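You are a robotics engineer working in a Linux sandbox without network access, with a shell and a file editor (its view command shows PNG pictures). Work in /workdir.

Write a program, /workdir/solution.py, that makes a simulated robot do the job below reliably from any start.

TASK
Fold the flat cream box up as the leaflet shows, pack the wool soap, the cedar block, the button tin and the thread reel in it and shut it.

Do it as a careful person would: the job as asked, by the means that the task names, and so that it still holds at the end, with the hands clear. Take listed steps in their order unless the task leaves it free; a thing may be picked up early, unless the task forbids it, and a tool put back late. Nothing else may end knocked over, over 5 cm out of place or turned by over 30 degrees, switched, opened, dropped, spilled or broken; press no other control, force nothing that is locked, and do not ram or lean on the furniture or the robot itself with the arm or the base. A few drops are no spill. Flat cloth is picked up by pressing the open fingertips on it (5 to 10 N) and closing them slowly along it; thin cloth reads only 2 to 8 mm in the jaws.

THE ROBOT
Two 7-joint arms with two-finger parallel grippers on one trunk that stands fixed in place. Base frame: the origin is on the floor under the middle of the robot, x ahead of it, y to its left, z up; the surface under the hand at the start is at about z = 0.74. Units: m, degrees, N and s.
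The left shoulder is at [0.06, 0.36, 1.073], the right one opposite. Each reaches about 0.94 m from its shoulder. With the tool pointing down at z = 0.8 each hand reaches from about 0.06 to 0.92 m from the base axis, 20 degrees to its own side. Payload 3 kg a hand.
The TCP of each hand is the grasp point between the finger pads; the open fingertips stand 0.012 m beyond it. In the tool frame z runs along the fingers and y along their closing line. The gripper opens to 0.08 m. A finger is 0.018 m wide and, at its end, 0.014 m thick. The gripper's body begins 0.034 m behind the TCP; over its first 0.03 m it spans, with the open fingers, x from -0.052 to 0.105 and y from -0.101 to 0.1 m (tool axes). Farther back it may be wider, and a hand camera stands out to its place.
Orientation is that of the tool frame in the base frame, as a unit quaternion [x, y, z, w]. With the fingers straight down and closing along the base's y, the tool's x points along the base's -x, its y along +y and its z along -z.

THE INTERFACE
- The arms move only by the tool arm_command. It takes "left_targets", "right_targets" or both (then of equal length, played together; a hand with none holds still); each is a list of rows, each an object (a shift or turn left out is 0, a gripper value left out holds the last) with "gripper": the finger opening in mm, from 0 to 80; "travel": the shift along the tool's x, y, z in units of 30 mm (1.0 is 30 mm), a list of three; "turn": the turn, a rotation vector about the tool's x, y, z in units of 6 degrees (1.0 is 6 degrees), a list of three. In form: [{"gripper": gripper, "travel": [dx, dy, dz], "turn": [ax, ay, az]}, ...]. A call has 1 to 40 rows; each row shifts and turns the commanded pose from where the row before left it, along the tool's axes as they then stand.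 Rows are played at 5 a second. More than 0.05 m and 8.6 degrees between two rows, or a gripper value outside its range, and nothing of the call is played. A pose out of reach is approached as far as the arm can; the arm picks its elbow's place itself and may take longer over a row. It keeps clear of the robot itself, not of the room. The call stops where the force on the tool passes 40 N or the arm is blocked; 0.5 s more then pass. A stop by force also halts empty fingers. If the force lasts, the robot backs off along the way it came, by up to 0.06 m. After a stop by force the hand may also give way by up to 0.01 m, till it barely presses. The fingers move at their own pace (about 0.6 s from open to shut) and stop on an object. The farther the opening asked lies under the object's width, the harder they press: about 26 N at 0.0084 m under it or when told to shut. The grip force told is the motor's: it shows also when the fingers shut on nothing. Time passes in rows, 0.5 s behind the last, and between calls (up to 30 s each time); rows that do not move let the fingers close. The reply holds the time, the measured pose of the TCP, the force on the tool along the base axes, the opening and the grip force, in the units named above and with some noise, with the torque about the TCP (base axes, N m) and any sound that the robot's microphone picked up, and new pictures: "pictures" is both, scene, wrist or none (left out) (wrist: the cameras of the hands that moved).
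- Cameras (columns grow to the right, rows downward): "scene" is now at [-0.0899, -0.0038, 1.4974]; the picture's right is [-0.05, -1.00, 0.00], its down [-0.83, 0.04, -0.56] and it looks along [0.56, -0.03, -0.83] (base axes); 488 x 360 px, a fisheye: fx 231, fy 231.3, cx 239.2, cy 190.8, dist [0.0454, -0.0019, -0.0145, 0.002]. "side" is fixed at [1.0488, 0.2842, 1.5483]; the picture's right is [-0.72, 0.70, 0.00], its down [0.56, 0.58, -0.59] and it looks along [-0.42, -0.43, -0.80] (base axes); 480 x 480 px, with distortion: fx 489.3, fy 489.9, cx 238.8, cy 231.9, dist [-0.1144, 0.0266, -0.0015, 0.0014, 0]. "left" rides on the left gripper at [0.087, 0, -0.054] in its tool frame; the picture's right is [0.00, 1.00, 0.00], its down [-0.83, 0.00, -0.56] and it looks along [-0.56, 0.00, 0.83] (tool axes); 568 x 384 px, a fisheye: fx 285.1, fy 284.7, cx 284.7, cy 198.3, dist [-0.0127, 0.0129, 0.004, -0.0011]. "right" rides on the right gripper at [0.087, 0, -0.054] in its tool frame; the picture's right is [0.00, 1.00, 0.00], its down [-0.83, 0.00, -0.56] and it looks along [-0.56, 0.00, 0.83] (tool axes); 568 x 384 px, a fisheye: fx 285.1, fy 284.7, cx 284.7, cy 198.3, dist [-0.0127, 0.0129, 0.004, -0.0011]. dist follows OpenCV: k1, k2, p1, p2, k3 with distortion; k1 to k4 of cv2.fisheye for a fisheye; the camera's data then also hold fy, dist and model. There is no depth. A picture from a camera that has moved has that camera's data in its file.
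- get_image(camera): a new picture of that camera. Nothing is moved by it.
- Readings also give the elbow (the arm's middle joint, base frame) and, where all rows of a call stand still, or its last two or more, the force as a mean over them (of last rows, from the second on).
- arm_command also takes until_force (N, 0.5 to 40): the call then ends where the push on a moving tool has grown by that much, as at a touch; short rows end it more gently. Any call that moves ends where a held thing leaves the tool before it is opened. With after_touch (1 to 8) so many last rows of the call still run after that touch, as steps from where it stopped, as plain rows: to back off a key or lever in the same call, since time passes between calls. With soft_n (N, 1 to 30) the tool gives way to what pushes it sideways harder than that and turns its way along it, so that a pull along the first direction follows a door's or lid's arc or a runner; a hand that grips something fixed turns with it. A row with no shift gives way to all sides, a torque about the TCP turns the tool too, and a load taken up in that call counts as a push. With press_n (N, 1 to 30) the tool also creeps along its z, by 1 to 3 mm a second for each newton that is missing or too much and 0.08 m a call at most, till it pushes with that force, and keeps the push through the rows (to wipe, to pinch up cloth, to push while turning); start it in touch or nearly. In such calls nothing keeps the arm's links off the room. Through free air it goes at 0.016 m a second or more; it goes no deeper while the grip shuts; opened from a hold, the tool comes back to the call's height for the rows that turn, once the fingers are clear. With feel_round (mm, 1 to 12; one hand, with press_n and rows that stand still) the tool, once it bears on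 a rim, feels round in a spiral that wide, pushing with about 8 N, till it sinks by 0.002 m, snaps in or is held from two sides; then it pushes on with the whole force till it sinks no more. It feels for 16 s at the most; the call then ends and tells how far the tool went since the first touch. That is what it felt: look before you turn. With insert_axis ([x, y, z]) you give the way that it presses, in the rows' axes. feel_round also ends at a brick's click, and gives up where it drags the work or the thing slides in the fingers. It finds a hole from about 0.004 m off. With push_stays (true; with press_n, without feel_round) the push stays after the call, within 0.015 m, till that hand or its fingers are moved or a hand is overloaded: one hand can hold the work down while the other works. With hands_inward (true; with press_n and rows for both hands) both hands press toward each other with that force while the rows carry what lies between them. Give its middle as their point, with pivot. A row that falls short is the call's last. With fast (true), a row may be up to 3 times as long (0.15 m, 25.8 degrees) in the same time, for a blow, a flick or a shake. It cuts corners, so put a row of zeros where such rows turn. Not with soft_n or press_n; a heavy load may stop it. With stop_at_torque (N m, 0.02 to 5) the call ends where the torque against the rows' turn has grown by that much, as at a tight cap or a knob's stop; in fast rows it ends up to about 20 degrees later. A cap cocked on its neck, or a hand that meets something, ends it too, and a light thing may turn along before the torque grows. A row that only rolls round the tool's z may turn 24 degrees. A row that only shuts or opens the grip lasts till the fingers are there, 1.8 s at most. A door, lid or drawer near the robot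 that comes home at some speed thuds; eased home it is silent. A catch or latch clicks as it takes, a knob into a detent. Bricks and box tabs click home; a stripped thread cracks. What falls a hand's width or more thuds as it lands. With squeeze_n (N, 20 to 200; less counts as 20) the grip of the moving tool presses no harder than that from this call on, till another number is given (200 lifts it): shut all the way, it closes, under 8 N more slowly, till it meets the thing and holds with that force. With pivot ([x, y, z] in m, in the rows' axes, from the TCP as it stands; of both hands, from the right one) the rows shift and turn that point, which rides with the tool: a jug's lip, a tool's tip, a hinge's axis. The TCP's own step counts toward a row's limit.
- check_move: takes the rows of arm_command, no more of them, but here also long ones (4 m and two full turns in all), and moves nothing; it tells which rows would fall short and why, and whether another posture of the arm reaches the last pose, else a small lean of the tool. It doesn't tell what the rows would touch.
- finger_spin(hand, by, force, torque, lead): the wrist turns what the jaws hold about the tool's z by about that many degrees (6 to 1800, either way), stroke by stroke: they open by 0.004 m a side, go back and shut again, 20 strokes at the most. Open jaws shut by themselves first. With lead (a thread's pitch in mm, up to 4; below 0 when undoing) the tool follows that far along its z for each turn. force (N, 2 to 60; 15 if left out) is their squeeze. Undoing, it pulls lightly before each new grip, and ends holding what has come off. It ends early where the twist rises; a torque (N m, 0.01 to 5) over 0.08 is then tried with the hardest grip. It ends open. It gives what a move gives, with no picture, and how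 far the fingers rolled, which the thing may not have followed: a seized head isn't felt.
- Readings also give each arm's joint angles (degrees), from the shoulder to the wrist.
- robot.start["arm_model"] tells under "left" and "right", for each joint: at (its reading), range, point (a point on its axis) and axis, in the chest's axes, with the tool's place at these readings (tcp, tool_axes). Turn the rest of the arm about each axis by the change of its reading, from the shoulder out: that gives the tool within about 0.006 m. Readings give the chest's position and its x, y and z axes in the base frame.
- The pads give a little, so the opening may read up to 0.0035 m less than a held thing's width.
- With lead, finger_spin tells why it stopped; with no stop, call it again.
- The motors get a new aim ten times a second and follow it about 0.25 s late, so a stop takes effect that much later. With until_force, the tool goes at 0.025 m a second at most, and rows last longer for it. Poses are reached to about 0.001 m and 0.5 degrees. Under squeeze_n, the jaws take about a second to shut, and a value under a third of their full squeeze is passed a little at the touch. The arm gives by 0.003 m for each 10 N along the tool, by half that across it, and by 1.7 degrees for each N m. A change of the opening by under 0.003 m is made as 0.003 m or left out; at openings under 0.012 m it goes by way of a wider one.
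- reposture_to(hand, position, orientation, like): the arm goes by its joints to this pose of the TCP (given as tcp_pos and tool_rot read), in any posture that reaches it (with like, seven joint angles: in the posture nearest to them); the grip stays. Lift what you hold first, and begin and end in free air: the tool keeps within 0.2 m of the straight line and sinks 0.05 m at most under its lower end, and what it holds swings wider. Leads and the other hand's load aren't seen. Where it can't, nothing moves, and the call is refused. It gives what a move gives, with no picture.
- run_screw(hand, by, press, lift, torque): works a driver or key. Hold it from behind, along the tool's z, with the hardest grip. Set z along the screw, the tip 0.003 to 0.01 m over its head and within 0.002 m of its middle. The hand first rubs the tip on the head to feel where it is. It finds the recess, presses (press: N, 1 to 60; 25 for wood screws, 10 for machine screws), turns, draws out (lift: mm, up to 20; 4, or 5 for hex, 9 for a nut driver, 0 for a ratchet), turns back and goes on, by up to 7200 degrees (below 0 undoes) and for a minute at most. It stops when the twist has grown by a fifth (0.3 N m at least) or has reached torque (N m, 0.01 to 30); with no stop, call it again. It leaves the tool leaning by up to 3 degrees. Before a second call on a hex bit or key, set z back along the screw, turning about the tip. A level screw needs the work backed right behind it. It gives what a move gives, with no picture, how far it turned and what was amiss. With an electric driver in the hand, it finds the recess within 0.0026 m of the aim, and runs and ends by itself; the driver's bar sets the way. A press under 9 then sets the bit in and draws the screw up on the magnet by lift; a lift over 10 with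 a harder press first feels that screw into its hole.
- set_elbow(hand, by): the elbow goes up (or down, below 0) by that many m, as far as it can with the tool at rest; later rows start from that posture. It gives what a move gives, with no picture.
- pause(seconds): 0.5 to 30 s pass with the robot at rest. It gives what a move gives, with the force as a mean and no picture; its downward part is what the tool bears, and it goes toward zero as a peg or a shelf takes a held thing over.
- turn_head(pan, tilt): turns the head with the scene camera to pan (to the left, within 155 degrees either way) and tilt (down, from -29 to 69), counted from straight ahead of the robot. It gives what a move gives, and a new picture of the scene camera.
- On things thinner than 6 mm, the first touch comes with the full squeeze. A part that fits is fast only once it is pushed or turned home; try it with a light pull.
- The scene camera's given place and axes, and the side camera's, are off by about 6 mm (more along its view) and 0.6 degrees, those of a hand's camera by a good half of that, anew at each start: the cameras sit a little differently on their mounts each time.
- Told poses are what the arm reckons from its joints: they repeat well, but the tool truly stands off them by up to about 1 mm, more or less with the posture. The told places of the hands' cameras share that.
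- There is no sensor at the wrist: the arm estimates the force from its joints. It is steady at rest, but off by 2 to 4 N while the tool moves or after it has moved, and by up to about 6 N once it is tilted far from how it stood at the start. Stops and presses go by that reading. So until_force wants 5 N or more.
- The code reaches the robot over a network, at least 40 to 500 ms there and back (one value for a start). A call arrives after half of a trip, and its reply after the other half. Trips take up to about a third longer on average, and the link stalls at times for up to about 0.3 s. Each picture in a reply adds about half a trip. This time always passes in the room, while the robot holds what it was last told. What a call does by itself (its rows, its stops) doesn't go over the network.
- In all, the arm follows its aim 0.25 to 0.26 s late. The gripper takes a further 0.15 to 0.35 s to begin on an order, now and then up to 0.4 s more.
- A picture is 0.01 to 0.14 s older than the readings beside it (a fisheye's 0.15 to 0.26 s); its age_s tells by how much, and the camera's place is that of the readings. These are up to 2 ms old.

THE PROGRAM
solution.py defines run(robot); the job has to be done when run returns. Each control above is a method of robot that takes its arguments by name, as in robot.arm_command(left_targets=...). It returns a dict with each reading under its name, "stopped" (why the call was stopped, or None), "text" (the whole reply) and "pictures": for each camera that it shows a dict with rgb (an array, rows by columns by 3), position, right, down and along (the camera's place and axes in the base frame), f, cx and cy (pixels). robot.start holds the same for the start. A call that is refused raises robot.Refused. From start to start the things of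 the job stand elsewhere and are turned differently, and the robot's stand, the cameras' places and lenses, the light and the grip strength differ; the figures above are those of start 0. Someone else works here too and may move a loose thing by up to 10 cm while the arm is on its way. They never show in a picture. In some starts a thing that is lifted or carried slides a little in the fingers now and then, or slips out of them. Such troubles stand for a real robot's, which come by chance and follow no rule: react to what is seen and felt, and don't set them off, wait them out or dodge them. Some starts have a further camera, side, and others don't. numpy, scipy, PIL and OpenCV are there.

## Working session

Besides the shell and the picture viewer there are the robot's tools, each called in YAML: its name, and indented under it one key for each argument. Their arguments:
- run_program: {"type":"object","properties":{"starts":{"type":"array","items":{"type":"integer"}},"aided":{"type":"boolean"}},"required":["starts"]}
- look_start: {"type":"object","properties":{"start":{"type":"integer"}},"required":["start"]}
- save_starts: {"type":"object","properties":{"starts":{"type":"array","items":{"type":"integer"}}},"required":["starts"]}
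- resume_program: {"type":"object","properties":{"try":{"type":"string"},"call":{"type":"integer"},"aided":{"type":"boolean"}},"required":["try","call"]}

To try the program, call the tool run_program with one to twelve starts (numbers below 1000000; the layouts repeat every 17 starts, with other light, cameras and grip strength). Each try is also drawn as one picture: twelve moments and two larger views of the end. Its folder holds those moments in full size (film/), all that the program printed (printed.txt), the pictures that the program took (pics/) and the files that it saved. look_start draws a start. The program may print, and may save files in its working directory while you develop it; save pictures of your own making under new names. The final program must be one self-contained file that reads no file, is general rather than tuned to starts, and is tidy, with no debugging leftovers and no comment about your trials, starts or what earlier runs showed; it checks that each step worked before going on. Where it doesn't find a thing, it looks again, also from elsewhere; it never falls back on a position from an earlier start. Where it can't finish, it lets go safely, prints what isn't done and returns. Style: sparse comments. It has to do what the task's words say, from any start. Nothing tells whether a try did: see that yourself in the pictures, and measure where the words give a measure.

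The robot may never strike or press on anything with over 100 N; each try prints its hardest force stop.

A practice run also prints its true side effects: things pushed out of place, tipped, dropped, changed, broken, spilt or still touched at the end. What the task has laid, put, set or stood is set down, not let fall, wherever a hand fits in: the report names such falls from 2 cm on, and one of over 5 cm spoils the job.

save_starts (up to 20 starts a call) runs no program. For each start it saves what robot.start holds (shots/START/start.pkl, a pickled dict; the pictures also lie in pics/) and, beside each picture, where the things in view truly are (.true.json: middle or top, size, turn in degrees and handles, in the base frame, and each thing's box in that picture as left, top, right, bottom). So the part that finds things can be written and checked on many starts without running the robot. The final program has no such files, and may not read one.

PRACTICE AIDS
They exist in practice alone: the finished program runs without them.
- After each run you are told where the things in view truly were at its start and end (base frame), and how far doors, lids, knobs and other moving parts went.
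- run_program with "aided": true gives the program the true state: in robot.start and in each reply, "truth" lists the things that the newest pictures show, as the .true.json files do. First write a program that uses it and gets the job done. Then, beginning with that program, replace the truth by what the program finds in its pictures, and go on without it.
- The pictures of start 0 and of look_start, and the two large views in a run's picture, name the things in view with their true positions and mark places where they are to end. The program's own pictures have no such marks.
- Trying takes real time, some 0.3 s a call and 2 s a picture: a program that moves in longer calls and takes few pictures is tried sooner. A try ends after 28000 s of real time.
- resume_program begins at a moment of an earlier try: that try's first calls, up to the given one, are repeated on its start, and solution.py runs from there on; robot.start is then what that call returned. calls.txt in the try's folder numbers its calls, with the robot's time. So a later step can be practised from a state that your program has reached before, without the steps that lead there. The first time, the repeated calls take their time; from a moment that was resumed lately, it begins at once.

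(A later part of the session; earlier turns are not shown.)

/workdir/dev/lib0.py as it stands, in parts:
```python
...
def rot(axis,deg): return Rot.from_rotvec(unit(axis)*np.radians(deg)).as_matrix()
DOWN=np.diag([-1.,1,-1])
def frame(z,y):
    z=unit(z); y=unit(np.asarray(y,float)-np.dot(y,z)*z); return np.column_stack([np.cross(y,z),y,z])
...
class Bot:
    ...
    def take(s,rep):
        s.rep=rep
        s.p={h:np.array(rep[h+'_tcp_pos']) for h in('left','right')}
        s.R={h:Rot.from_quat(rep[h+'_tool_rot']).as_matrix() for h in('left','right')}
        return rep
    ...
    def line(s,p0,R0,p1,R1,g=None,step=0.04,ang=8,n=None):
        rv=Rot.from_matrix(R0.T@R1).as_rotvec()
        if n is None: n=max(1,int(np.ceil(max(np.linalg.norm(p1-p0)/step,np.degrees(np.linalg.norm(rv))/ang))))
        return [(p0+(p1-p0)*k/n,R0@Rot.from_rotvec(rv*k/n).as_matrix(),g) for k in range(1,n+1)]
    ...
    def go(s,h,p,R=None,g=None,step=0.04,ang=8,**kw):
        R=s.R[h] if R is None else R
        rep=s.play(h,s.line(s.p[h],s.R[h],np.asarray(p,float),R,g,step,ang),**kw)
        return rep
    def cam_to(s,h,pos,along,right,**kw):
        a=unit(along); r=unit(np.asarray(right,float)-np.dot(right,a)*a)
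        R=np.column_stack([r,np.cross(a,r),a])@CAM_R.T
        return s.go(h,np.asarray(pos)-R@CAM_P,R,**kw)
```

View /workdir/view/a.png

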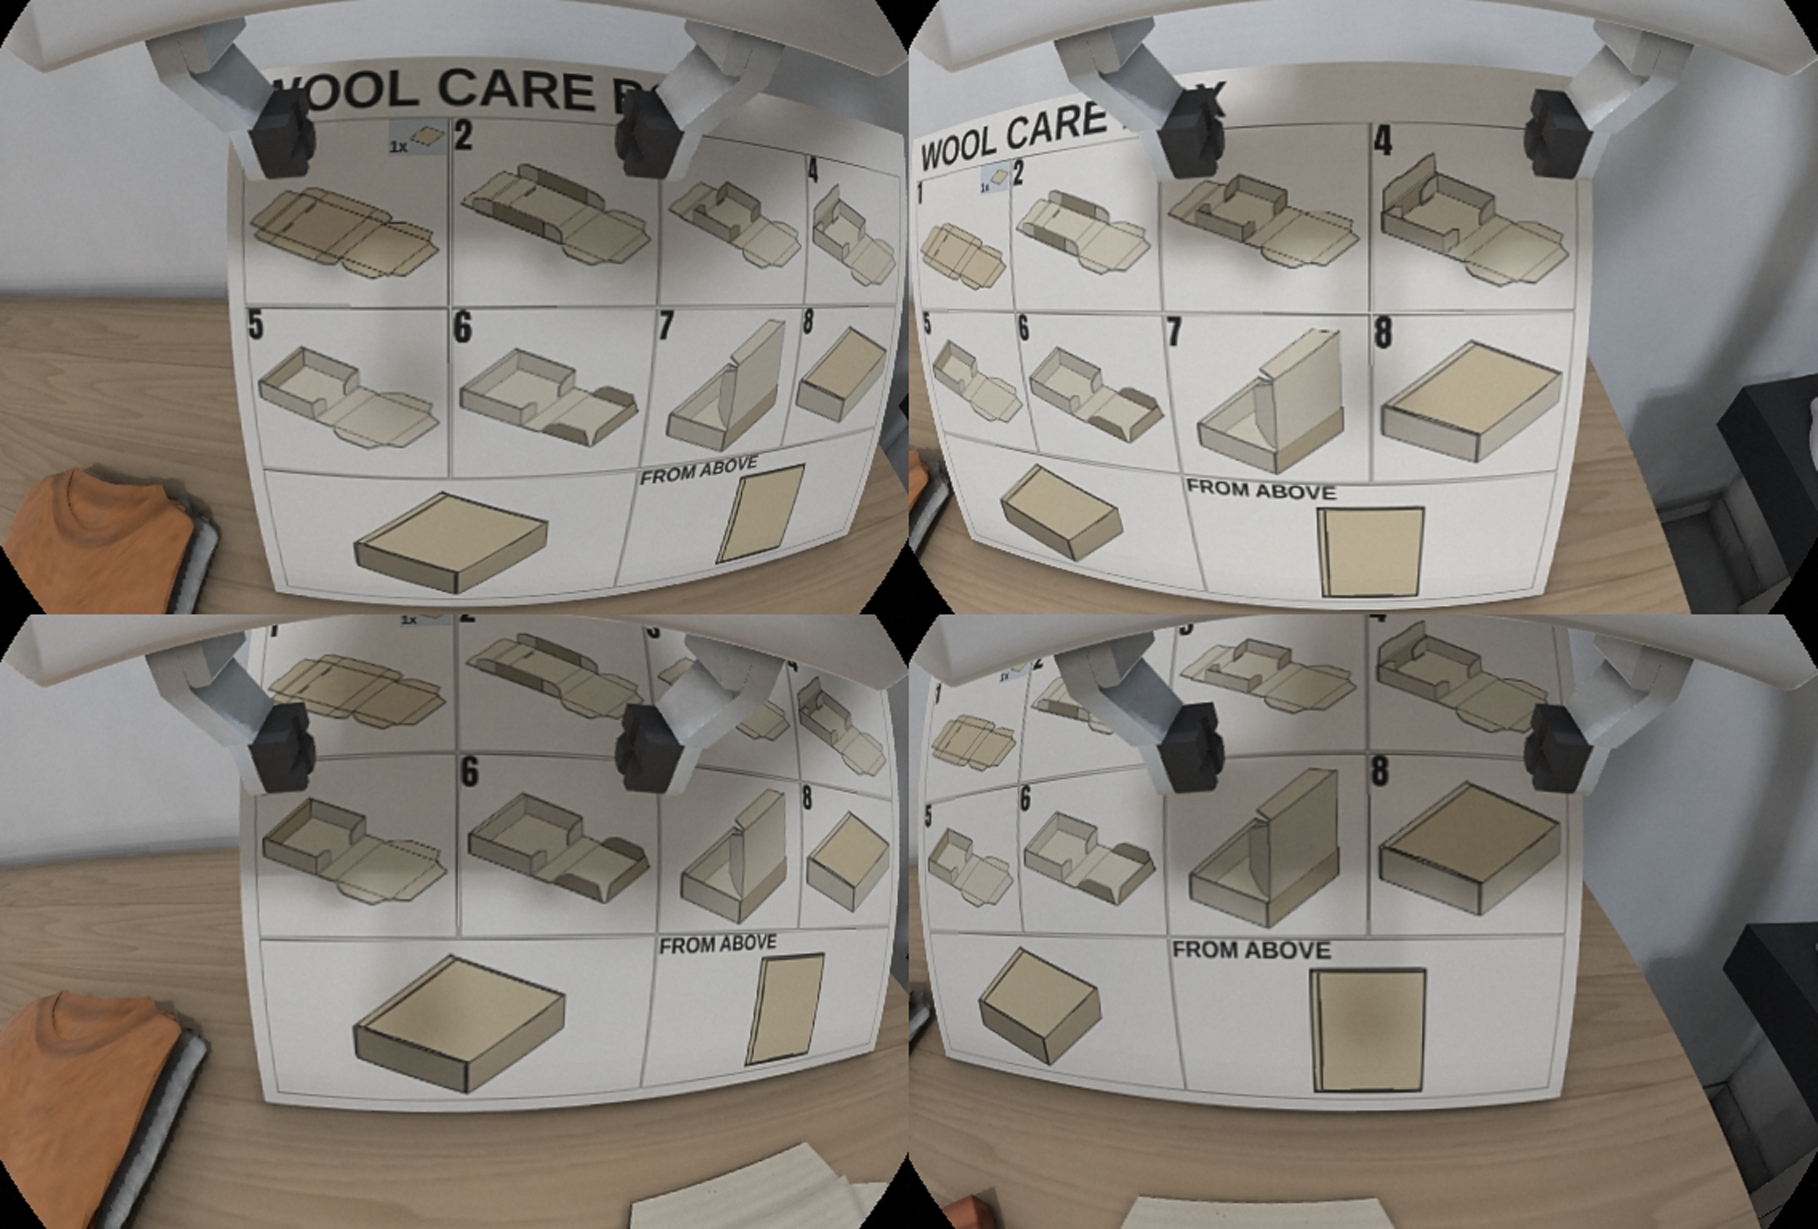

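View /workdir/view/b.png

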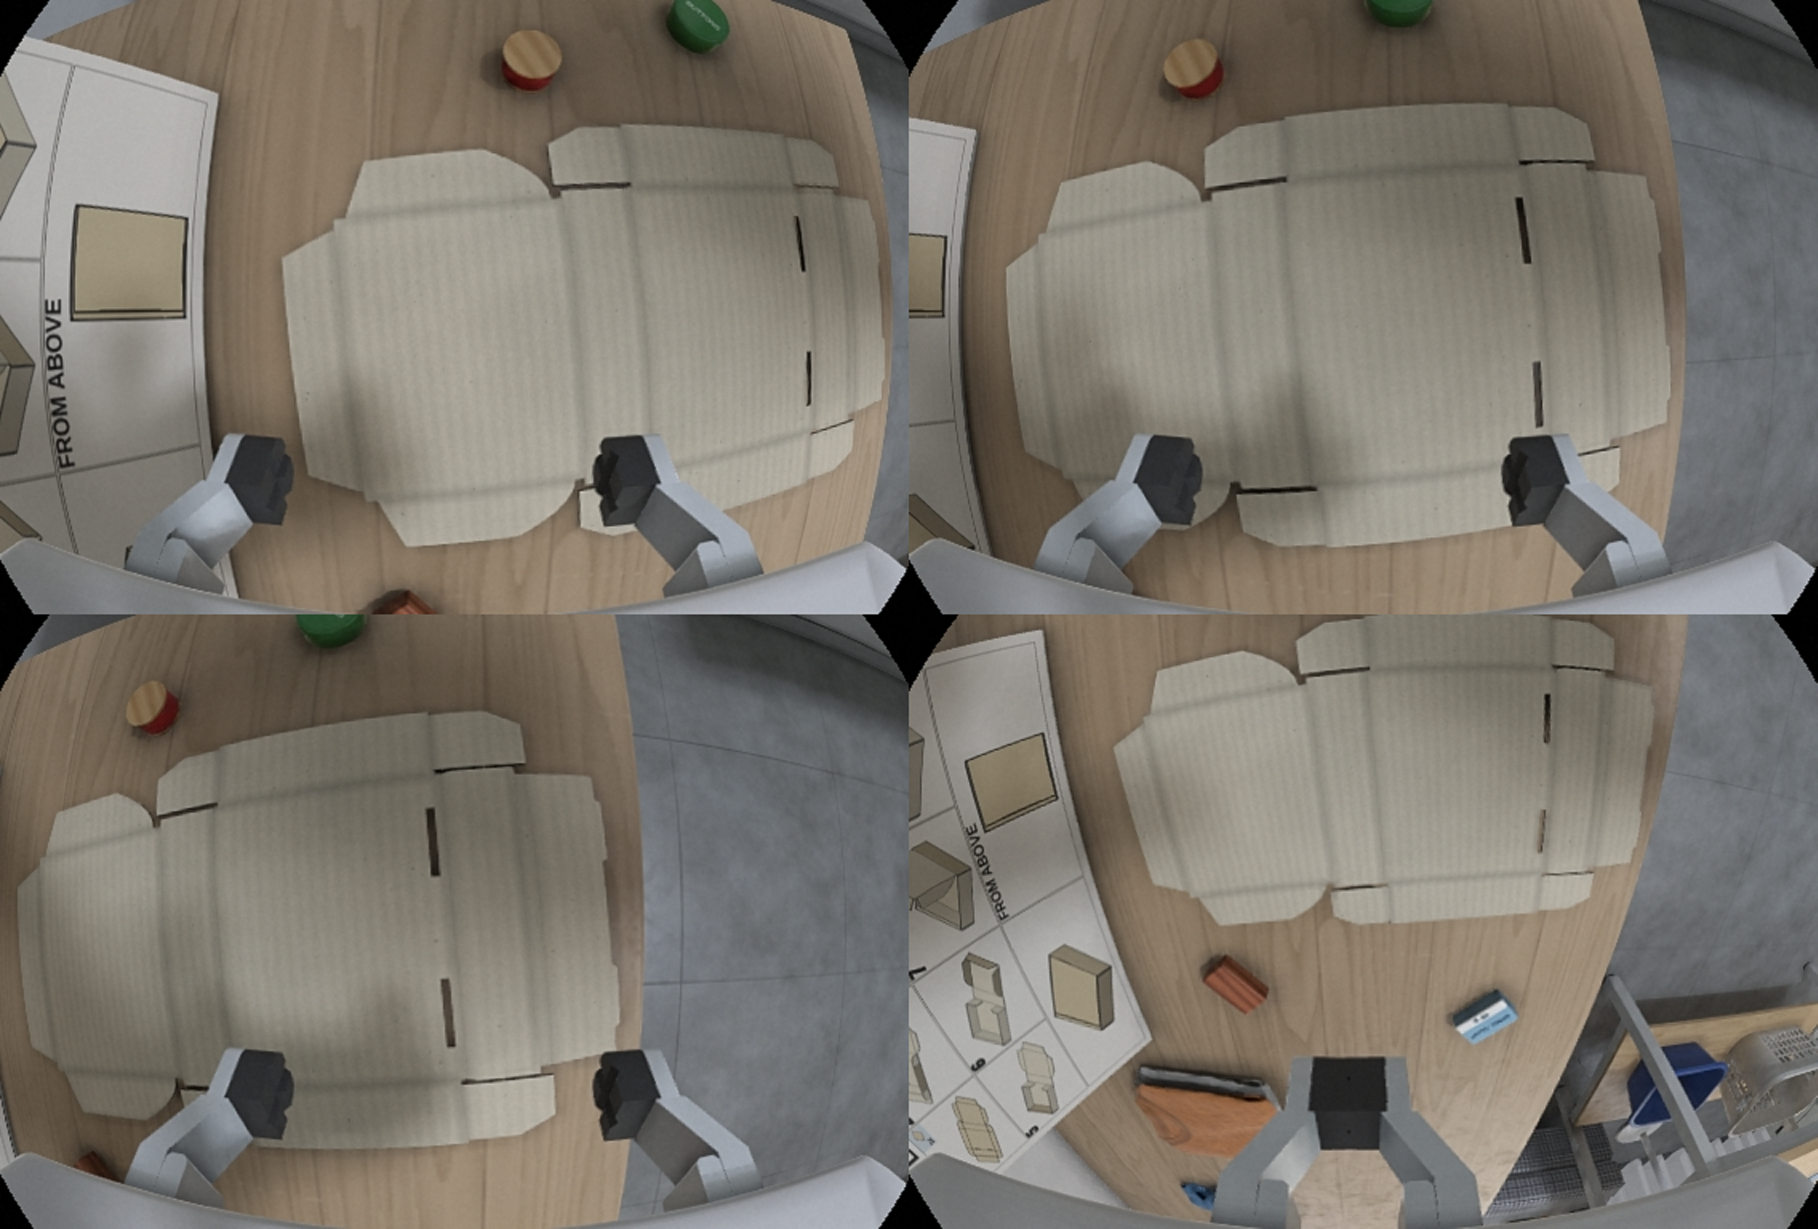

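```bash
cd /workdir/dev && cat > cam.py <<'EOF'
import numpy as np, cv2, json
def load(path):
    c=json.load(open(path.replace('.png','.json')))
    c={k:(np.array(v) if isinstance(v,list) else v) for k,v in c.items()}
    c['rgb']=cv2.imread(path)[...,::-1].copy()
    return c
def project(c,P):
    d=np.asarray(P,float)-c['position']
    x,y,z=d@c['right'],d@c['down'],d@c['along']
    k=c['dist']
    if c['model']=='fisheye':
        r=np.hypot(x,y)+1e-12; t=np.arctan2(r,z); t2=t*t
        s=t*(1+t2*(k[0]+t2*(k[1]+t2*(k[2]+t2*k[3]))))/r
        u,v=x*s,y*s
    else:
        a,b=x/z,y/z; r2=a*a+b*b; s=1+r2*(k[0]+r2*(k[1]+r2*k[4]))
        u=a*s+2*k[2]*a*b+k[3]*(r2+2*a*a); v=b*s+k[2]*(r2+2*b*b)+2*k[3]*a*b
    return np.stack([c['cx']+c['f']*u,c['cy']+c['fy']*v],-1)
def ortho(c,o,ex,ey,xr,yr,res):
    xs=np.arange(xr[0],xr[1],res); ys=np.arange(yr[0],yr[1],res)
    P=np.asarray(o)+xs[None,:,None]*np.asarray(ex)+ys[:,None,None]*np.asarray(ey)
    uv=project(c,P).astype(np.float32)
    return cv2.remap(c['rgb'],uv[...,0],uv[...,1],cv2.INTER_CUBIC)
EOF
python3 -c "
from cam import *
a=np.radians(-175); ex=np.array([np.cos(a),np.sin(a),0]); ey=np.array([-np.sin(a),np.cos(a),0])
for n in ['012']:
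    c=load(f'../runs/002_start0/pics/{n}_right.png')
    res=0.00025
    im=ortho(c,[0.593,-0.021,0.743],ey,ex,(-0.17,0.28),(-0.14,0.14),res)[...,::-1].copy()
    for y in np.arange(-0.16,0.28,0.02):
        u=int((y+0.17)/res); cv2.line(im,(u,0),(u,12),(0,0,255),1); cv2.putText(im,'%d'%round(y*1000),(u-15,28),0,0.45,(0,0,255),1)
        for x in np.arange(-0.12,0.14,0.02):
            cv2.circle(im,(u,int((x+0.14)/res)),1,(255,0,0),-1)
    for x in np.arange(-0.12,0.14,0.02):
        v=int((x+0.14)/res); cv2.putText(im,'%d'%round(x*1000),(2,v+4),0,0.45,(0,0,255),1)
    cv2.imwrite('../view/a.png',im)
"
```

```text
(no output)
```

View /workdir/view/a.png

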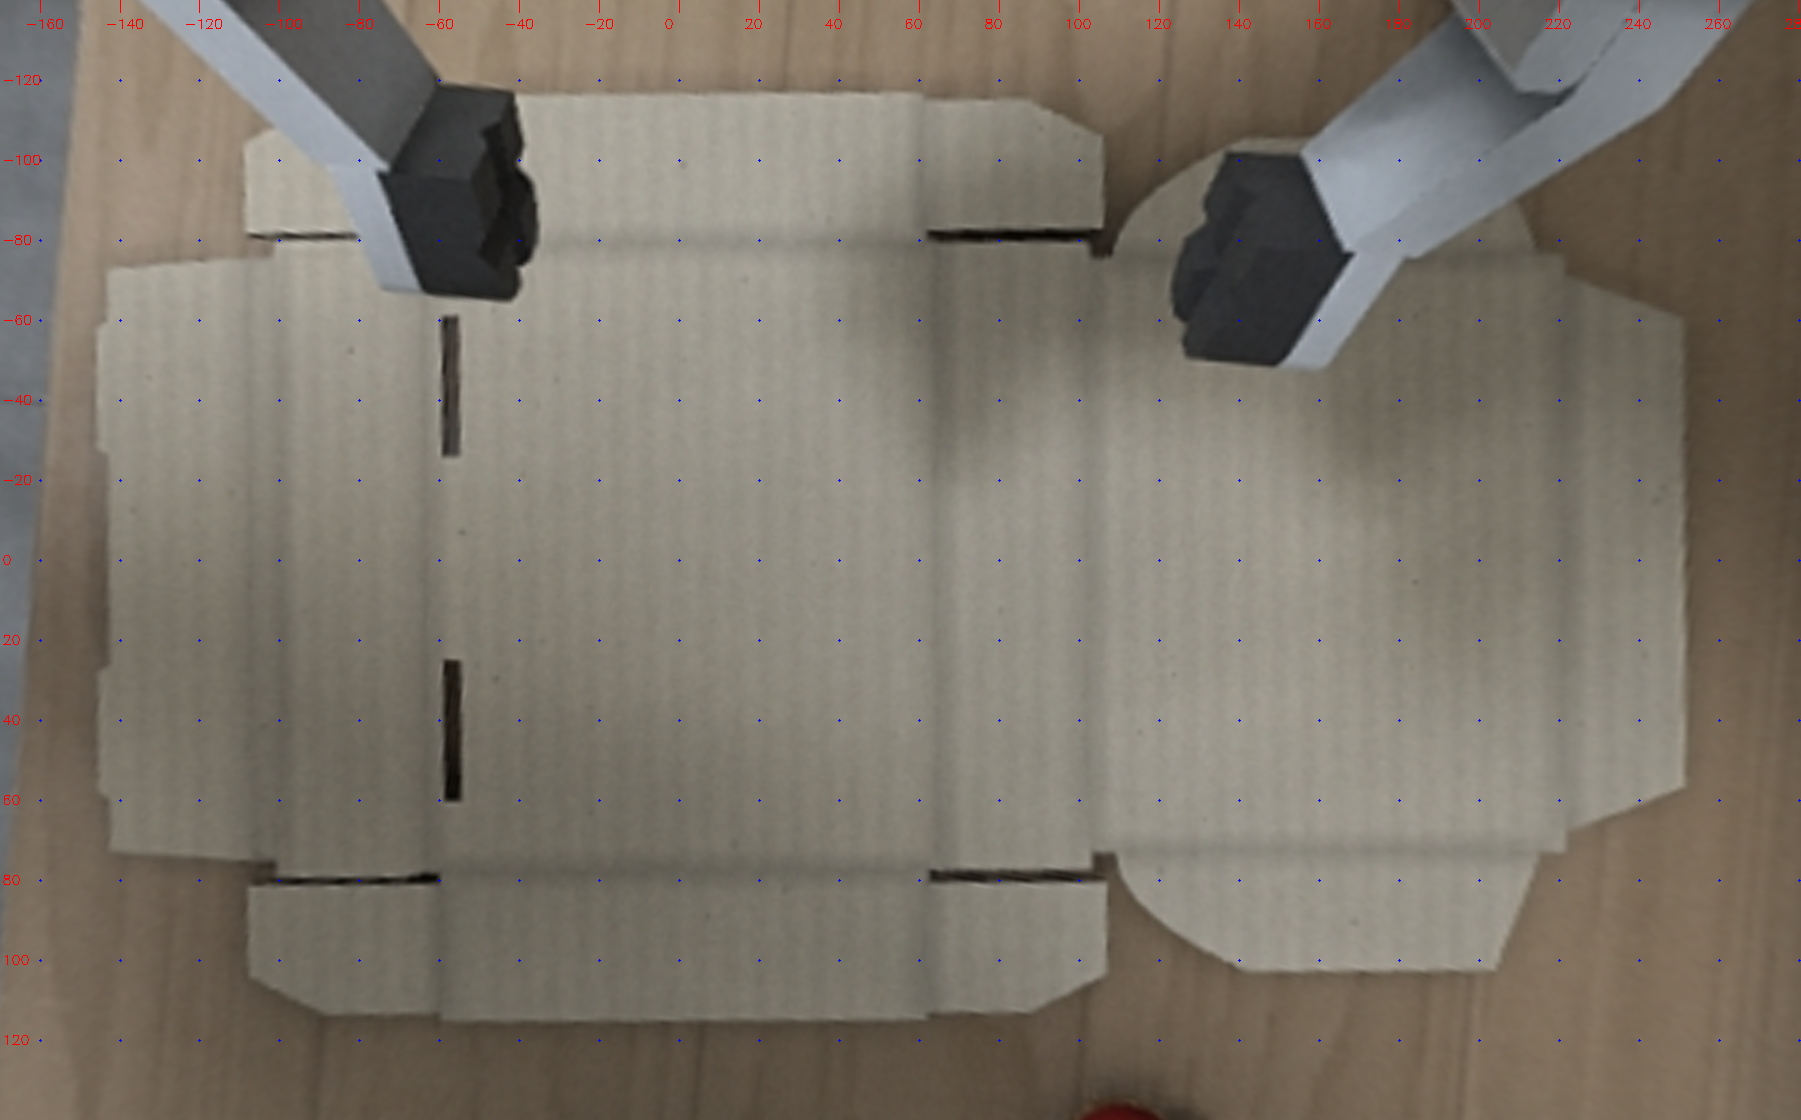

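```bash
cd /workdir/dev && cat > e2.py <<'EOF'
def run(robot):
    b=Bot(robot)
    P=np.array([0.55,0.15,1.05])
    b.go('left',P,DOWN)
    b.go('right',[0.55,-0.2,1.15],DOWN)
    b.go('right',[0.55,-0.2,1.15],rot([0,0,1],90)@DOWN)
    r=b.cam_to('right',P+[0,-0.27,0.03],[0,1,0],[-1,0,0],pictures='wrist'); print(r['text'])
    r=b.go('left',P,rot([0,0,1],90)@DOWN); r=robot.get_image(camera='right')
    r=b.go('left',P,rot([0,0,1],90)@DOWN,g=0); r=b.cam_to('right',P+[0,-0.2,0.0],[0,1,0],[-1,0,0],pictures='wrist'); print(r['text'])
    r=b.cam_to('right',P+[0,-0.27,0.03],[0,1,0],[-1,0,0])
    r=b.go('left',P,DOWN)
    r=b.go('left',P,rot([0,0,1],-90)@DOWN); r=robot.get_image(camera='right'); print(r['text'])
    r=robot.get_image(camera='side')
EOF
cat lib0.py e2.py > ../solution.py
```

```text
(no output)
```

run_program:
  starts: [0]

```text
start 0: the program ran to its end; ended at 22 s after 13 calls; force stops 0; side effects: none; picture: runs/003_start0/film.png
truly, at the start (base frame, m): flat cream box middle [0.593, -0.021, 0.741], turned -175.0 degrees; wool soap middle [0.826, 0.025, 0.749], turned -48.0 degrees; flat cream box inside top [0.593, -0.022, 0.743], turned -175.0 degrees; cedar block middle [0.783, -0.215, 0.749], turned -140.0 degrees; button tin middle [0.395, -0.03, 0.749], turned 49.0 degrees; thread reel middle [0.446, -0.148, 0.75], turned 32.0 degrees; flat cream box right lid wing middle [0.518, -0.198, 0.741], turned to 0.0 degrees (shut 90.0, open 0.0); flat cream box lid flap middle [0.615, -0.264, 0.741], turned to 0.0 degrees (shut 90.0, open 0.0); box leaflet middle [0.661, -0.431, 0.873], turned -180.0 degrees; flat cream box lid middle [0.608, -0.187, 0.741], turned to -0.0 degrees (shut 90.0, open 0.0); flat cream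 box right back ear middle [0.501, -0.115, 0.741], turned to 0.0 degrees (shut 90.0, open 0.0); flat cream box back wall middle [0.601, -0.107, 0.741], turned to -0.0 degrees (shut 90.0, open 0.0); flat cream box inner wall middle [0.581, 0.11, 0.741], turned to 0.0 degrees (shut 90.0, open 0.0); flat cream box left lid wing middle [0.7, -0.182, 0.741], turned to 0.0 degrees (shut 90.0, open 0.0); flat cream box right side middle [0.492, -0.03, 0.741], turned to 0.0 degrees (shut 90.0, open 0.0); flat cream box wall top middle [0.583, 0.088, 0.741], turned to -0.0 degrees (shut 90.0, open 0.0)
truly, at the end (base frame, m): flat cream box middle [0.593, -0.021, 0.741], turned -175.0 degrees; wool soap middle [0.826, 0.025, 0.749], turned -48.0 degrees; flat cream box inside top [0.593, -0.022, 0.743], turned -175.0 degrees; cedar block middle [0.783, -0.215, 0.749], turned -140.0 degrees; button tin middle [0.395, -0.03, 0.749], turned 49.0 degrees; thread reel middle [0.446, -0.148, 0.75], turned 32.0 degrees; flat cream box inner wall middle [0.581, 0.11, 0.741], turned to 0.0 degrees (shut 90.0, open 0.0); flat cream box wall top middle [0.583, 0.088, 0.741], turned to -0.0 degrees (shut 90.0, open 0.0); flat cream box front wall middle [0.585, 0.065, 0.741], turned to -0.0 degrees (shut 90.0, open 0.0); flat cream box right front ear middle [0.485, 0.057, 0.741], turned to -0.0 degrees (shut 90.0, open 0.0); flat cream box left front ear middle [0.686, 0.075, 0.741], turned to -0.0 degrees (shut 90.0, open 0.0); flat cream box right side middle [0.492, -0.03, 0.741], turned to 0.0 degrees (shut 90.0, open 0.0); flat cream box left side middle [0.694, -0.012, 0.741], turned to 0.0 degrees (shut 90.0, open 0.0); flat cream box back wall middle [0.601, -0.107, 0.741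], turned to -0.0 degrees (shut 90.0, open 0.0); flat cream box right back ear middle [0.501, -0.115, 0.741], turned to 0.0 degrees (shut 90.0, open 0.0); flat cream box left back ear middle [0.701, -0.097, 0.741], turned to 0.0 degrees (shut 90.0, open 0.0)
truly, parts that move: flat cream box right lid wing turns from 90 (shut) to 0 (open) degrees: 0 at the start, 0 to 0 on the way, 0 at the end; flat cream box lid flap turns from 90 (shut) to 0 (open) degrees: 0 at the start, 0 to 0 on the way, 0 at the end; flat cream box lid turns from 90 (shut) to 0 (open) degrees: -0 at the start, -0 to -0 on the way, -0 at the end; flat cream box right back ear turns from 90 (shut) to 0 (open) degrees: 0 at the start, 0 to 0 on the way, 0 at the end; flat cream box back wall turns from 90 (shut) to 0 (open) degrees: -0 at the start, -0 to -0 on the way, -0 at the end; flat cream box inner wall turns from 90 (shut) to 0 (open) degrees: 0 at the start, 0 to 0 on the way, 0 at the end; flat cream box left lid wing turns from 90 (shut) to 0 (open) degrees: 0 at the start, 0 to 0 on the way, 0 at the end; flat cream box right side turns from 90 (shut) to 0 (open) degrees: 0 at the start, 0 to 0 on the way, 0 at the end
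clock: 8.4
left_tcp_pos: [0.5496, 0.1507, 1.0501]
left_tool_rot: [0.0, 1.0, 0.0, 0.0]
left_force: [-1.3, -0.7, 0.7]
left_torque: [0.04, 0.05, -0.01]
left_opening: 0.0801
left_finger_force: 0.0
left_joint angles: [12.5, -1.3, 10.6, 123.3, 0.3, 58.0, 23.0]
left_elbow: [0.1291, 0.329, 1.391]
right_tcp_pos: [0.5501, -0.026, 1.1215]
right_tool_rot: [-0.625, 0.626, 0.33, 0.33]
right_force: [-0.6, 0.0, 0.4]
right_torque: [0.08, 0.12, -0.3]
right_opening: 0.0801
right_finger_force: 0.1
right_joint angles: [20.8, -1.7, 2.8, 123.4, 68.0, 54.7, -107.1]
right_elbow: [0.1268, -0.3301, 1.391]
right joints allow a turn about the tool's z of: [220.0, -100.0]
chest position: [-0.0, 0.0002, 1.0728]
chest axes: [[1.0, 0.0001, 0.0], [-0.0001, 1.0, -0.0001], [0.0, 0.0001, 1.0]]
head pan, tilt: [-2.9, 56.1]
clock: 14.2
left_tcp_pos: [0.5503, 0.1501, 1.0506]
left_tool_rot: [-0.706, 0.708, 0.002, 0.003]
left_force: [-1.9, -1.8, 0.7]
left_torque: [0.12, -0.11, -0.09]
left_opening: 0.0
left_finger_force: 20.1
left_joint angles: [11.6, -1.2, 11.6, 123.1, -0.1, 58.2, 113.0]
left_elbow: [0.1289, 0.329, 1.391]
right_tcp_pos: [0.5509, 0.0441, 1.0914]
right_tool_rot: [-0.625, 0.626, 0.329, 0.329]
right_force: [0.1, 1.8, -0.4]
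right_torque: [0.0, -0.05, -0.08]
right_opening: 0.0801
right_finger_force: 0.1
right_joint angles: [24.7, 5.8, 7.0, 118.7, 71.7, 47.1, -107.3]
right_elbow: [0.159, -0.304, 1.3788]
right joints allow a turn about the tool's z of: [220.0, -100.0]
chest position: [-0.0003, -0.0002, 1.0728]
chest axes: [[1.0, 0.0, 0.0002], [0.0, 1.0, 0.0003], [-0.0002, -0.0003, 1.0]]
head pan, tilt: [-2.9, 56.1]
taken
```

```bash
cd /workdir; ls runs/003_start0/pics; python3 -c "
import cv2, numpy as np, glob
fs=sorted(glob.glob('runs/003_start0/pics/*_right.png'))[1:]
ims=[cv2.imread(f)[::-1,::-1] for f in fs]
g=np.vstack([np.hstack(ims[:2]),np.hstack(ims[2:4])])
cv2.imwrite('view/a.png',cv2.resize(g,None,fx=1.6,fy=1.6,interpolation=cv2.INTER_CUBIC))
"
```

```text
000_left.json
000_left.png
000_right.json
000_right.png
000_scene.json
000_scene.png
000_side.json
000_side.png
005_right.json
005_right.png
008_right.json
008_right.png
010_right.json
010_right.png
015_right.json
015_right.png
016_side.json
016_side.png
```

View /workdir/view/a.png

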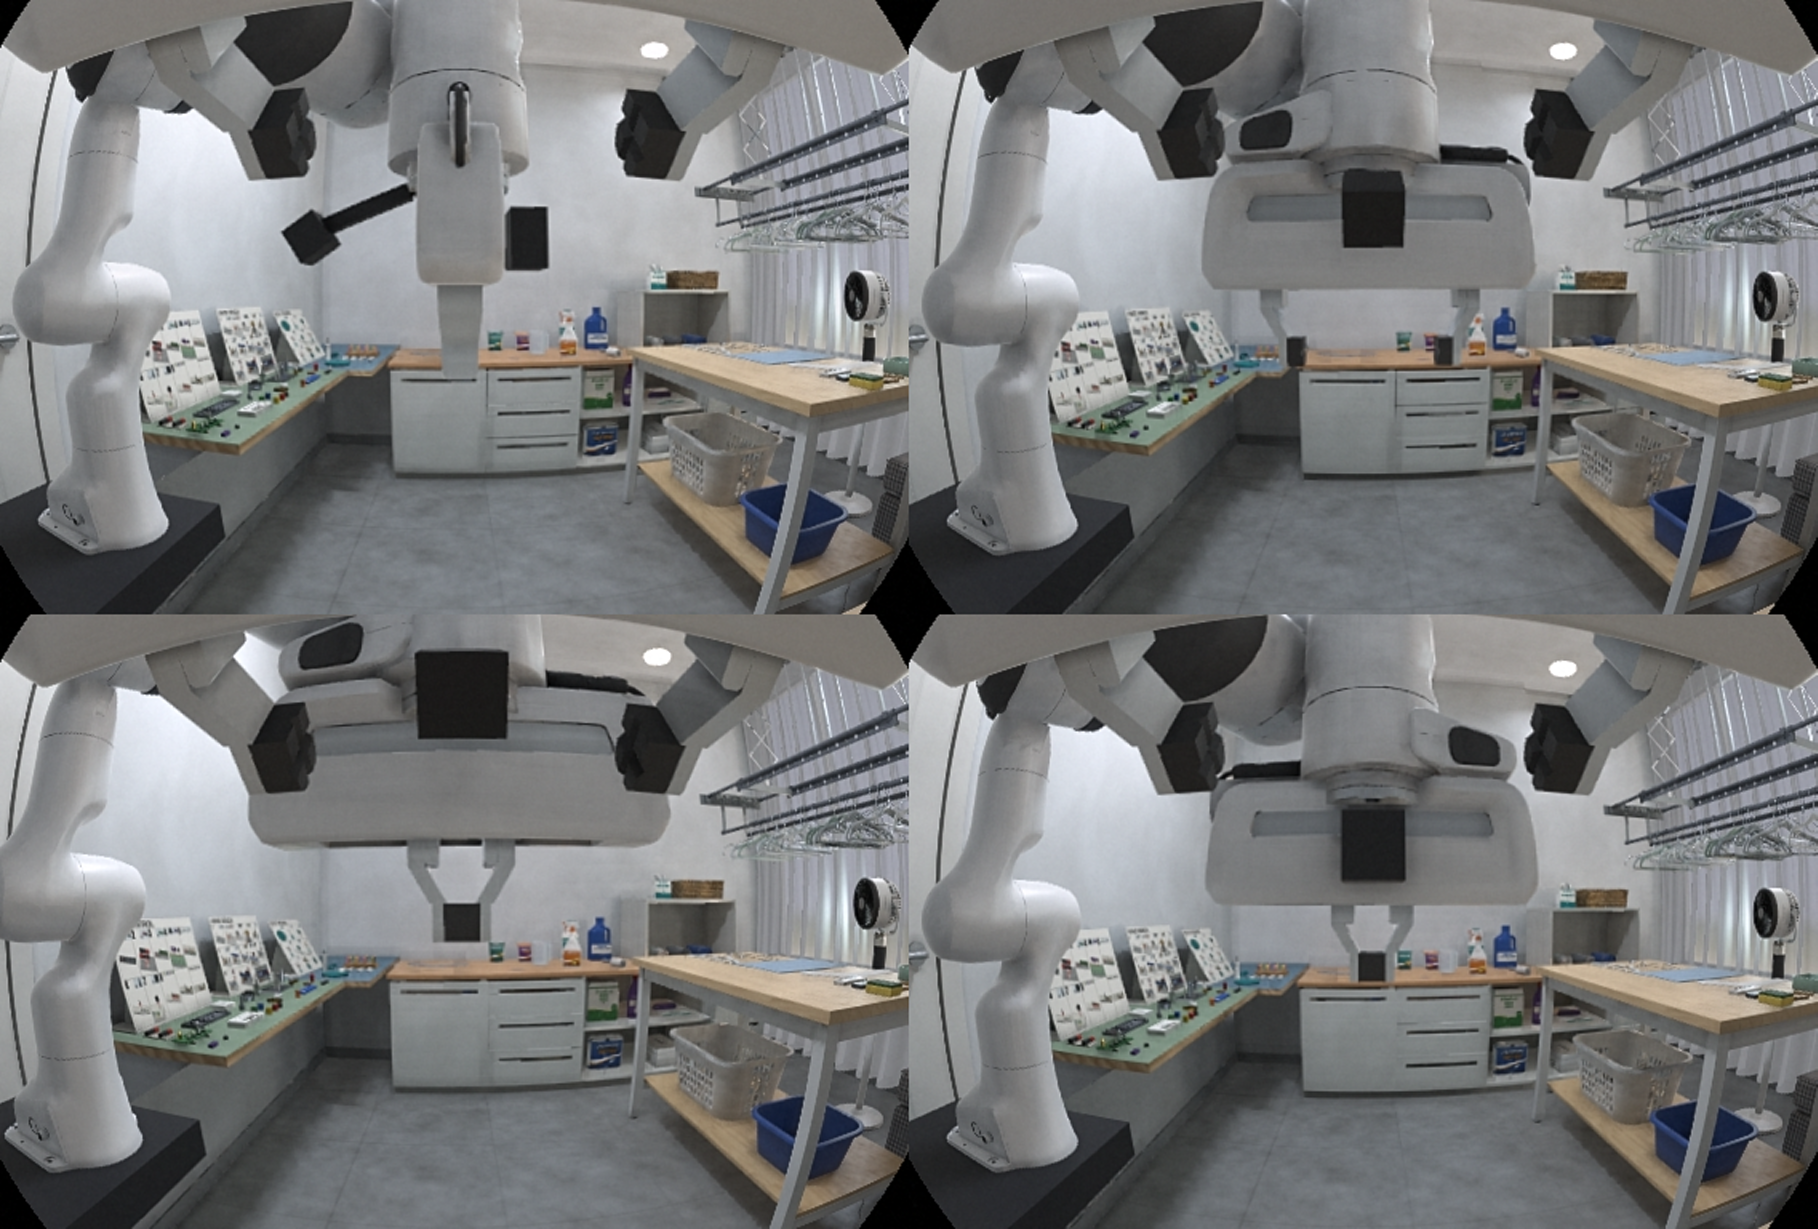

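```bash
cd /workdir/dev; python3 -c "
from cam import *
def grid(im,xr,yr,res,st=0.02):
    for x in np.arange(np.ceil(xr[0]/st)*st,xr[1],st):
        u=int((x-xr[0])/res); cv2.putText(im,'%d'%round(x*1000),(u-12,14),0,0.4,(0,0,255),1)
        for y in np.arange(np.ceil(yr[0]/st)*st,yr[1],st):
            cv2.circle(im,(u,int((y-yr[0])/res)),1,(0,0,255),-1)
    for y in np.arange(np.ceil(yr[0]/st)*st,yr[1],st):
        cv2.putText(im,'%d'%round(y*1000),(2,int((y-yr[0])/res)+4),0,0.4,(0,0,255),1)
    return im
res=0.0003; xr=(-0.13,0.13); yr=(-0.2,0.03)
c=load('../runs/003_start0/pics/005_right.png')
a=grid(ortho(c,[0.5496,0.1507,1.0501],[-1,0,0],[0,0,-1],xr,yr,res)[...,::-1].copy(),xr,yr,res)
c=load('../runs/003_start0/pics/010_right.png')
b=grid(ortho(c,[0.5503,0.1501-0.009,1.0506],[-1,0,0],[0,0,-1],xr,yr,res)[...,::-1].copy(),xr,yr,res)
cv2.imwrite('../view/a.png',np.hstack([a,b]))
"
```

```text
(no output)
```

View /workdir/view/a.png

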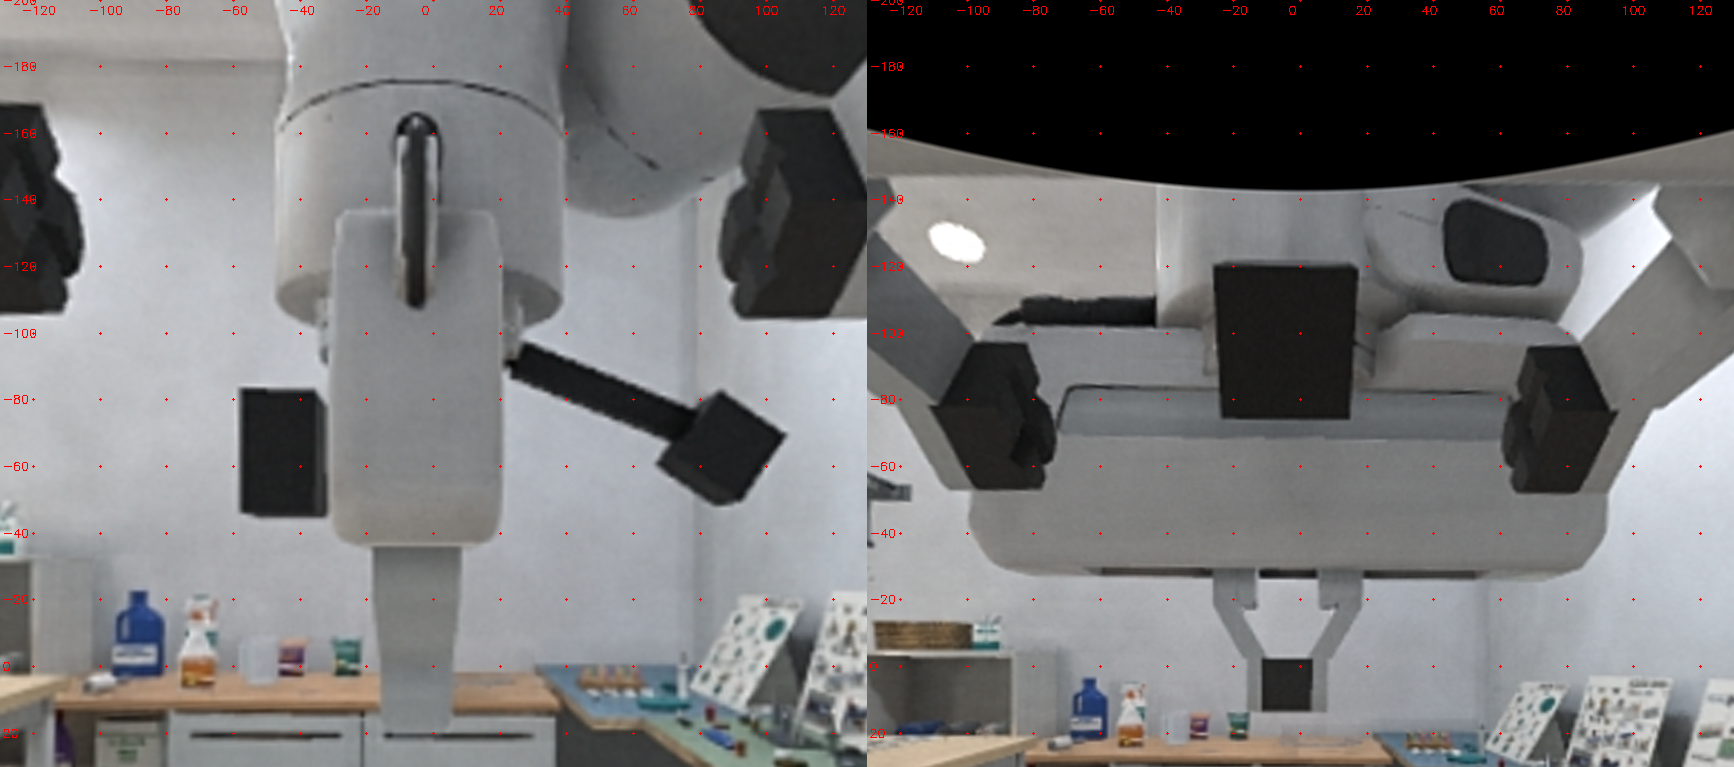

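```bash
cd /workdir/dev && cat >> lib0.py <<'EOF'
def truth_box(rep):
    T={t['name']:t for t in rep['truth']}
    t=T['flat cream box']; a=np.radians(t['yaw'])
    B=np.array([[np.cos(a),-np.sin(a),0],[np.sin(a),np.cos(a),0],[0,0,1]])
    return np.array([t['centre'][0],t['centre'][1],0.74]),B
def show(rep,tag=''):
    s=[]
    for t in rep.get('truth',[]):
        n=t['name'].replace('flat cream box','').strip()
        if 'now' in t: s.append(f"{n}={t['now']:.0f}")
        elif n=='': s.insert(0,f"box={t['centre']} {t['yaw']} t{t['tilt']}")
    print(tag,'|',', '.join(s))
def snd(rep):
    return [l for l in rep['text'].split('\n') if ':' not in l or not l.split(':')[0] in rep or 'sound' in l]
def st(b,h,tag=''):
    r=b.rep
    print(tag,h,'t',r['clock'],'p',r[h+'_tcp_pos'],'F',r[h+'_force'],'g',r[h+'_opening'],r['stopped'],snd(r))
EOF
cat > e3.py <<'EOF'
def run(robot):
    b=Bot(robot)
    o,B=truth_box(robot.start)
    W=lambda x,y,z:o+B@np.array([x,y,z])
    X,Y,Z=B.T
    # left holds
    RL=rot(X,15)@frame(-Z,-X)
    print(RL)
    tip=lambda p,R:p-R[:,2]*0.012
    b.go('left',tip(W(-0.02,-0.045,0.15),RL),RL,g=0); st(b,'left')
    b.go('left',tip(W(-0.02,-0.045,0.015),RL),RL); st(b,'left')
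    b.go('left',tip(W(-0.02,-0.045,0.0),RL),RL,until_force=5,step=0.003); st(b,'left')
    b.take(robot.arm_command(left_targets=[{}]*5,press_n=12,push_stays=True)); st(b,'left')
    RR=rot(Y,5)@frame(-Z,X)
    print(RR)
    # outer pad's lower edge
    pad=lambda p,R:p-R[:,2]*0.012-R[:,1]*0.04
    b.go('right',pad(W(0.126,0.04,0.15),RR),RR,g=80); st(b,'right')
    b.go('right',pad(W(0.126,0.04,0.012),RR),RR); st(b,'right')
    b.go('right',pad(W(0.126,0.04,-0.005),RR),RR,until_force=5,step=0.003); st(b,'right')
    p=b.p['right'].copy()+Z*0.001
    b.go('right',p,RR); st(b,'right')
    r=b.go('right',p-X*0.012,RR,until_force=6,step=0.002,pictures='wrist'); st(b,'right'); show(r); st(b,'left')
    p=b.p['right'].copy()
    for a in (10,20,30):
        t=np.radians(a)
        r=b.go('right',p+Z*0.038*np.sin(t)-X*0.038*(1-np.cos(t)),RR,step=0.002,pictures='wrist'); st(b,'right'); show(r)
    show(robot.get_image(camera='side'))
EOF
cat lib0.py e3.py > ../solution.py
```

```text
(no output)
```

run_program:
  starts: [0]
  aided: true

```text
start 0: the program ran to its end; ended at 21 s after 13 calls; force stops 0; side effects: care box is still touched; picture: runs/004_start0/film.png
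truly, at the start (base frame, m): flat cream box middle [0.593, -0.021, 0.741], turned -175.0 degrees; wool soap middle [0.826, 0.025, 0.749], turned -48.0 degrees; flat cream box inside top [0.593, -0.022, 0.743], turned -175.0 degrees; cedar block middle [0.783, -0.215, 0.749], turned -140.0 degrees; button tin middle [0.395, -0.03, 0.749], turned 49.0 degrees; thread reel middle [0.446, -0.148, 0.75], turned 32.0 degrees; flat cream box right lid wing middle [0.518, -0.198, 0.741], turned to 0.0 degrees (shut 90.0, open 0.0); flat cream box lid flap middle [0.615, -0.264, 0.741], turned to 0.0 degrees (shut 90.0, open 0.0); box leaflet middle [0.661, -0.431, 0.873], turned -180.0 degrees; flat cream box lid middle [0.608, -0.187, 0.741], turned to -0.0 degrees (shut 90.0, open 0.0); flat cream box right back ear middle [0.501, -0.115, 0.741], turned to 0.0 degrees (shut 90.0, open 0.0); flat cream box back wall middle [0.601, -0.107, 0.741], turned to -0.0 degrees (shut 90.0, open 0.0); flat cream box inner wall middle [0.581, 0.11, 0.741], turned to 0.0 degrees (shut 90.0, open 0.0); flat cream box left lid wing middle [0.7, -0.182, 0.741], turned to 0.0 degrees (shut 90.0, open 0.0); flat cream box right side middle [0.492, -0.03, 0.741], turned to 0.0 degrees (shut 90.0, open 0.0); flat cream box wall top middle [0.583, 0.088, 0.741], turned to -0.0 degrees (shut 90.0, open 0.0)
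truly, at the end (base frame, m): flat cream box middle [0.596, -0.022, 0.741], turned -174.0 degrees; wool soap middle [0.826, 0.025, 0.749], turned -48.0 degrees; flat cream box inside top [0.596, -0.024, 0.743], turned -174.0 degrees; cedar block middle [0.783, -0.215, 0.749], turned -140.0 degrees; button tin middle [0.395, -0.03, 0.749], turned 49.0 degrees; thread reel middle [0.446, -0.148, 0.75], turned 32.0 degrees; flat cream box front wall middle [0.587, 0.064, 0.742], turned to 0.0 degrees (shut 90.0, open 0.0); flat cream box right side middle [0.495, -0.032, 0.742], turned to 0.0 degrees (shut 90.0, open 0.0); flat cream box right back ear middle [0.504, -0.117, 0.742], turned to 0.0 degrees (shut 90.0, open 0.0); flat cream box wall top middle [0.585, 0.087, 0.742], turned to -0.0 degrees (shut 90.0, open 0.0); flat cream box inner wall middle [0.583, 0.109, 0.742], turned to -0.0 degrees (shut 90.0, open 0.0); flat cream box left front ear middle [0.687, 0.075, 0.742], turned to 0.0 degrees (shut 90.0, open 0.0); flat cream box left side middle [0.696, -0.012, 0.742], turned to 0.0 degrees (shut 90.0, open 0.0); flat cream box back wall middle [0.604, -0.108, 0.741], turned to -0.0 degrees (shut 90.0, open 0.0); flat cream box right front ear middle [0.487, 0.055, 0.742], turned to 0.0 degrees (shut 90.0, open 0.0); flat cream box right lid wing middle [0.522, -0.2, 0.742], turned to 0.0 degrees (shut 90.0, open 0.0)
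truly, parts that move: flat cream box right lid wing turns from 90 (shut) to 0 (open) degrees: 0 at the start, 0 to 0 on the way, 0 at the end; flat cream box lid flap turns from 90 (shut) to 0 (open) degrees: 0 at the start, 0 to 0 on the way, 0 at the end; flat cream box lid turns from 90 (shut) to 0 (open) degrees: -0 at the start, -0 to -0 on the way, -0 at the end; flat cream box right back ear turns from 90 (shut) to 0 (open) degrees: 0 at the start, 0 to 0 on the way, 0 at the end; flat cream box back wall turns from 90 (shut) to 0 (open) degrees: -0 at the start, -0 to -0 on the way, -0 at the end; flat cream box inner wall turns from 90 (shut) to 0 (open) degrees: 0 at the start, 0 to 0 on the way, -0 at the end; flat cream box left lid wing turns from 90 (shut) to 0 (open) degrees: 0 at the start, 0 to 0 on the way, 0 at the end; flat cream box right side turns from 90 (shut) to 0 (open) degrees: 0 at the start, 0 to 0 on the way, 0 at the end
 -0.0872 -0.9962]]
 right t 10.6 p [0.5095, -0.0681, 0.9055] F [0.6, 0.8, 2.6] g 0.0801 None []
 right t 12.0 p [0.5092, -0.068, 0.7668] F [0.8, 0.8, 1.1] g 0.0801 None []
STOP stopped in row 6 (right hand): the force on the tool changed by as much as was asked; the commanded pose now lies on the row's line, as far along as the tool got
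 right t 13.8 p [0.509, -0.0688, 0.7569] F [-0.2, 0.5, 1.3] g 0.0801 stopped in row 6 (right hand): the force on the tool changed by as much as was asked; the commanded pose now lies on the row's line, as far along as the tool got []
 right t 14.6 p [0.5101, -0.0687, 0.758] F [-0.4, 0.0, 1.1] g 0.0801 None []
STOP stopped in row 6 (right hand): the force on the tool changed by as much as was asked; the commanded pose now lies on the row's line, as far along as the tool got
 right t 16.7 p [0.5178, -0.0675, 0.7573] F [-0.9, -0.6, -0.4] g 0.0801 stopped in row 6 (right hand): the force on the tool changed by as much as was asked; the commanded pose now lies on the row's line, as far along as the tool got []
 | box=[0.596, -0.022, 0.741] -174.0 t0, right side=0, front wall=0, right back ear=0, wall top=-0, inner wall=-0, left front ear=0, left side=0, back wall=-0, right front ear=0, right lid wing=0
 left t 16.7 p [0.6107, 0.0282, 0.7567] F [-0.9, -0.2, 12.1] g 0.0 stopped in row 6 (right hand): the force on the tool changed by as much as was asked; the commanded pose now lies on the row's line, as far along as the tool got []
 right t 18.2 p [0.5186, -0.068, 0.764] F [-1.5, -0.6, -0.9] g 0.0801 None []
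 | box=[0.596, -0.022, 0.741] -174.0 t0, front wall=0, right side=0, right back ear=0, wall top=-0, inner wall=-0, left front ear=0, left side=0, back wall=-0, right front ear=0, right lid wing=0
 right t 19.7 p [0.5198, -0.0675, 0.7699] F [-1.7, 0.5, -1.2] g 0.0801 None []
 | box=[0.596, -0.022, 0.741] -174.0 t0, front wall=0, right side=0, right back ear=0, wall top=-0, inner wall=-0, left front ear=0, left side=0, back wall=-0, right front ear=0, right lid wing=0
 right t 21.1 p [0.5227, -0.0666, 0.7765] F [0.3, 1.6, 0.8] g 0.0801 None []
 | box=[0.596, -0.022, 0.741] -174.0 t0, front wall=0, right side=0, right back ear=0, wall top=-0, inner wall=-0, left front ear=0, left side=0, back wall=-0, right front ear=0, right lid wing=0
 | box=[0.596, -0.022, 0.741] -174.0 t0, front wall=0, right side=0, right back ear=0, wall top=-0, inner wall=-0, left front ear=0, left side=0, back wall=-0, right front ear=0, right lid wing=0
```

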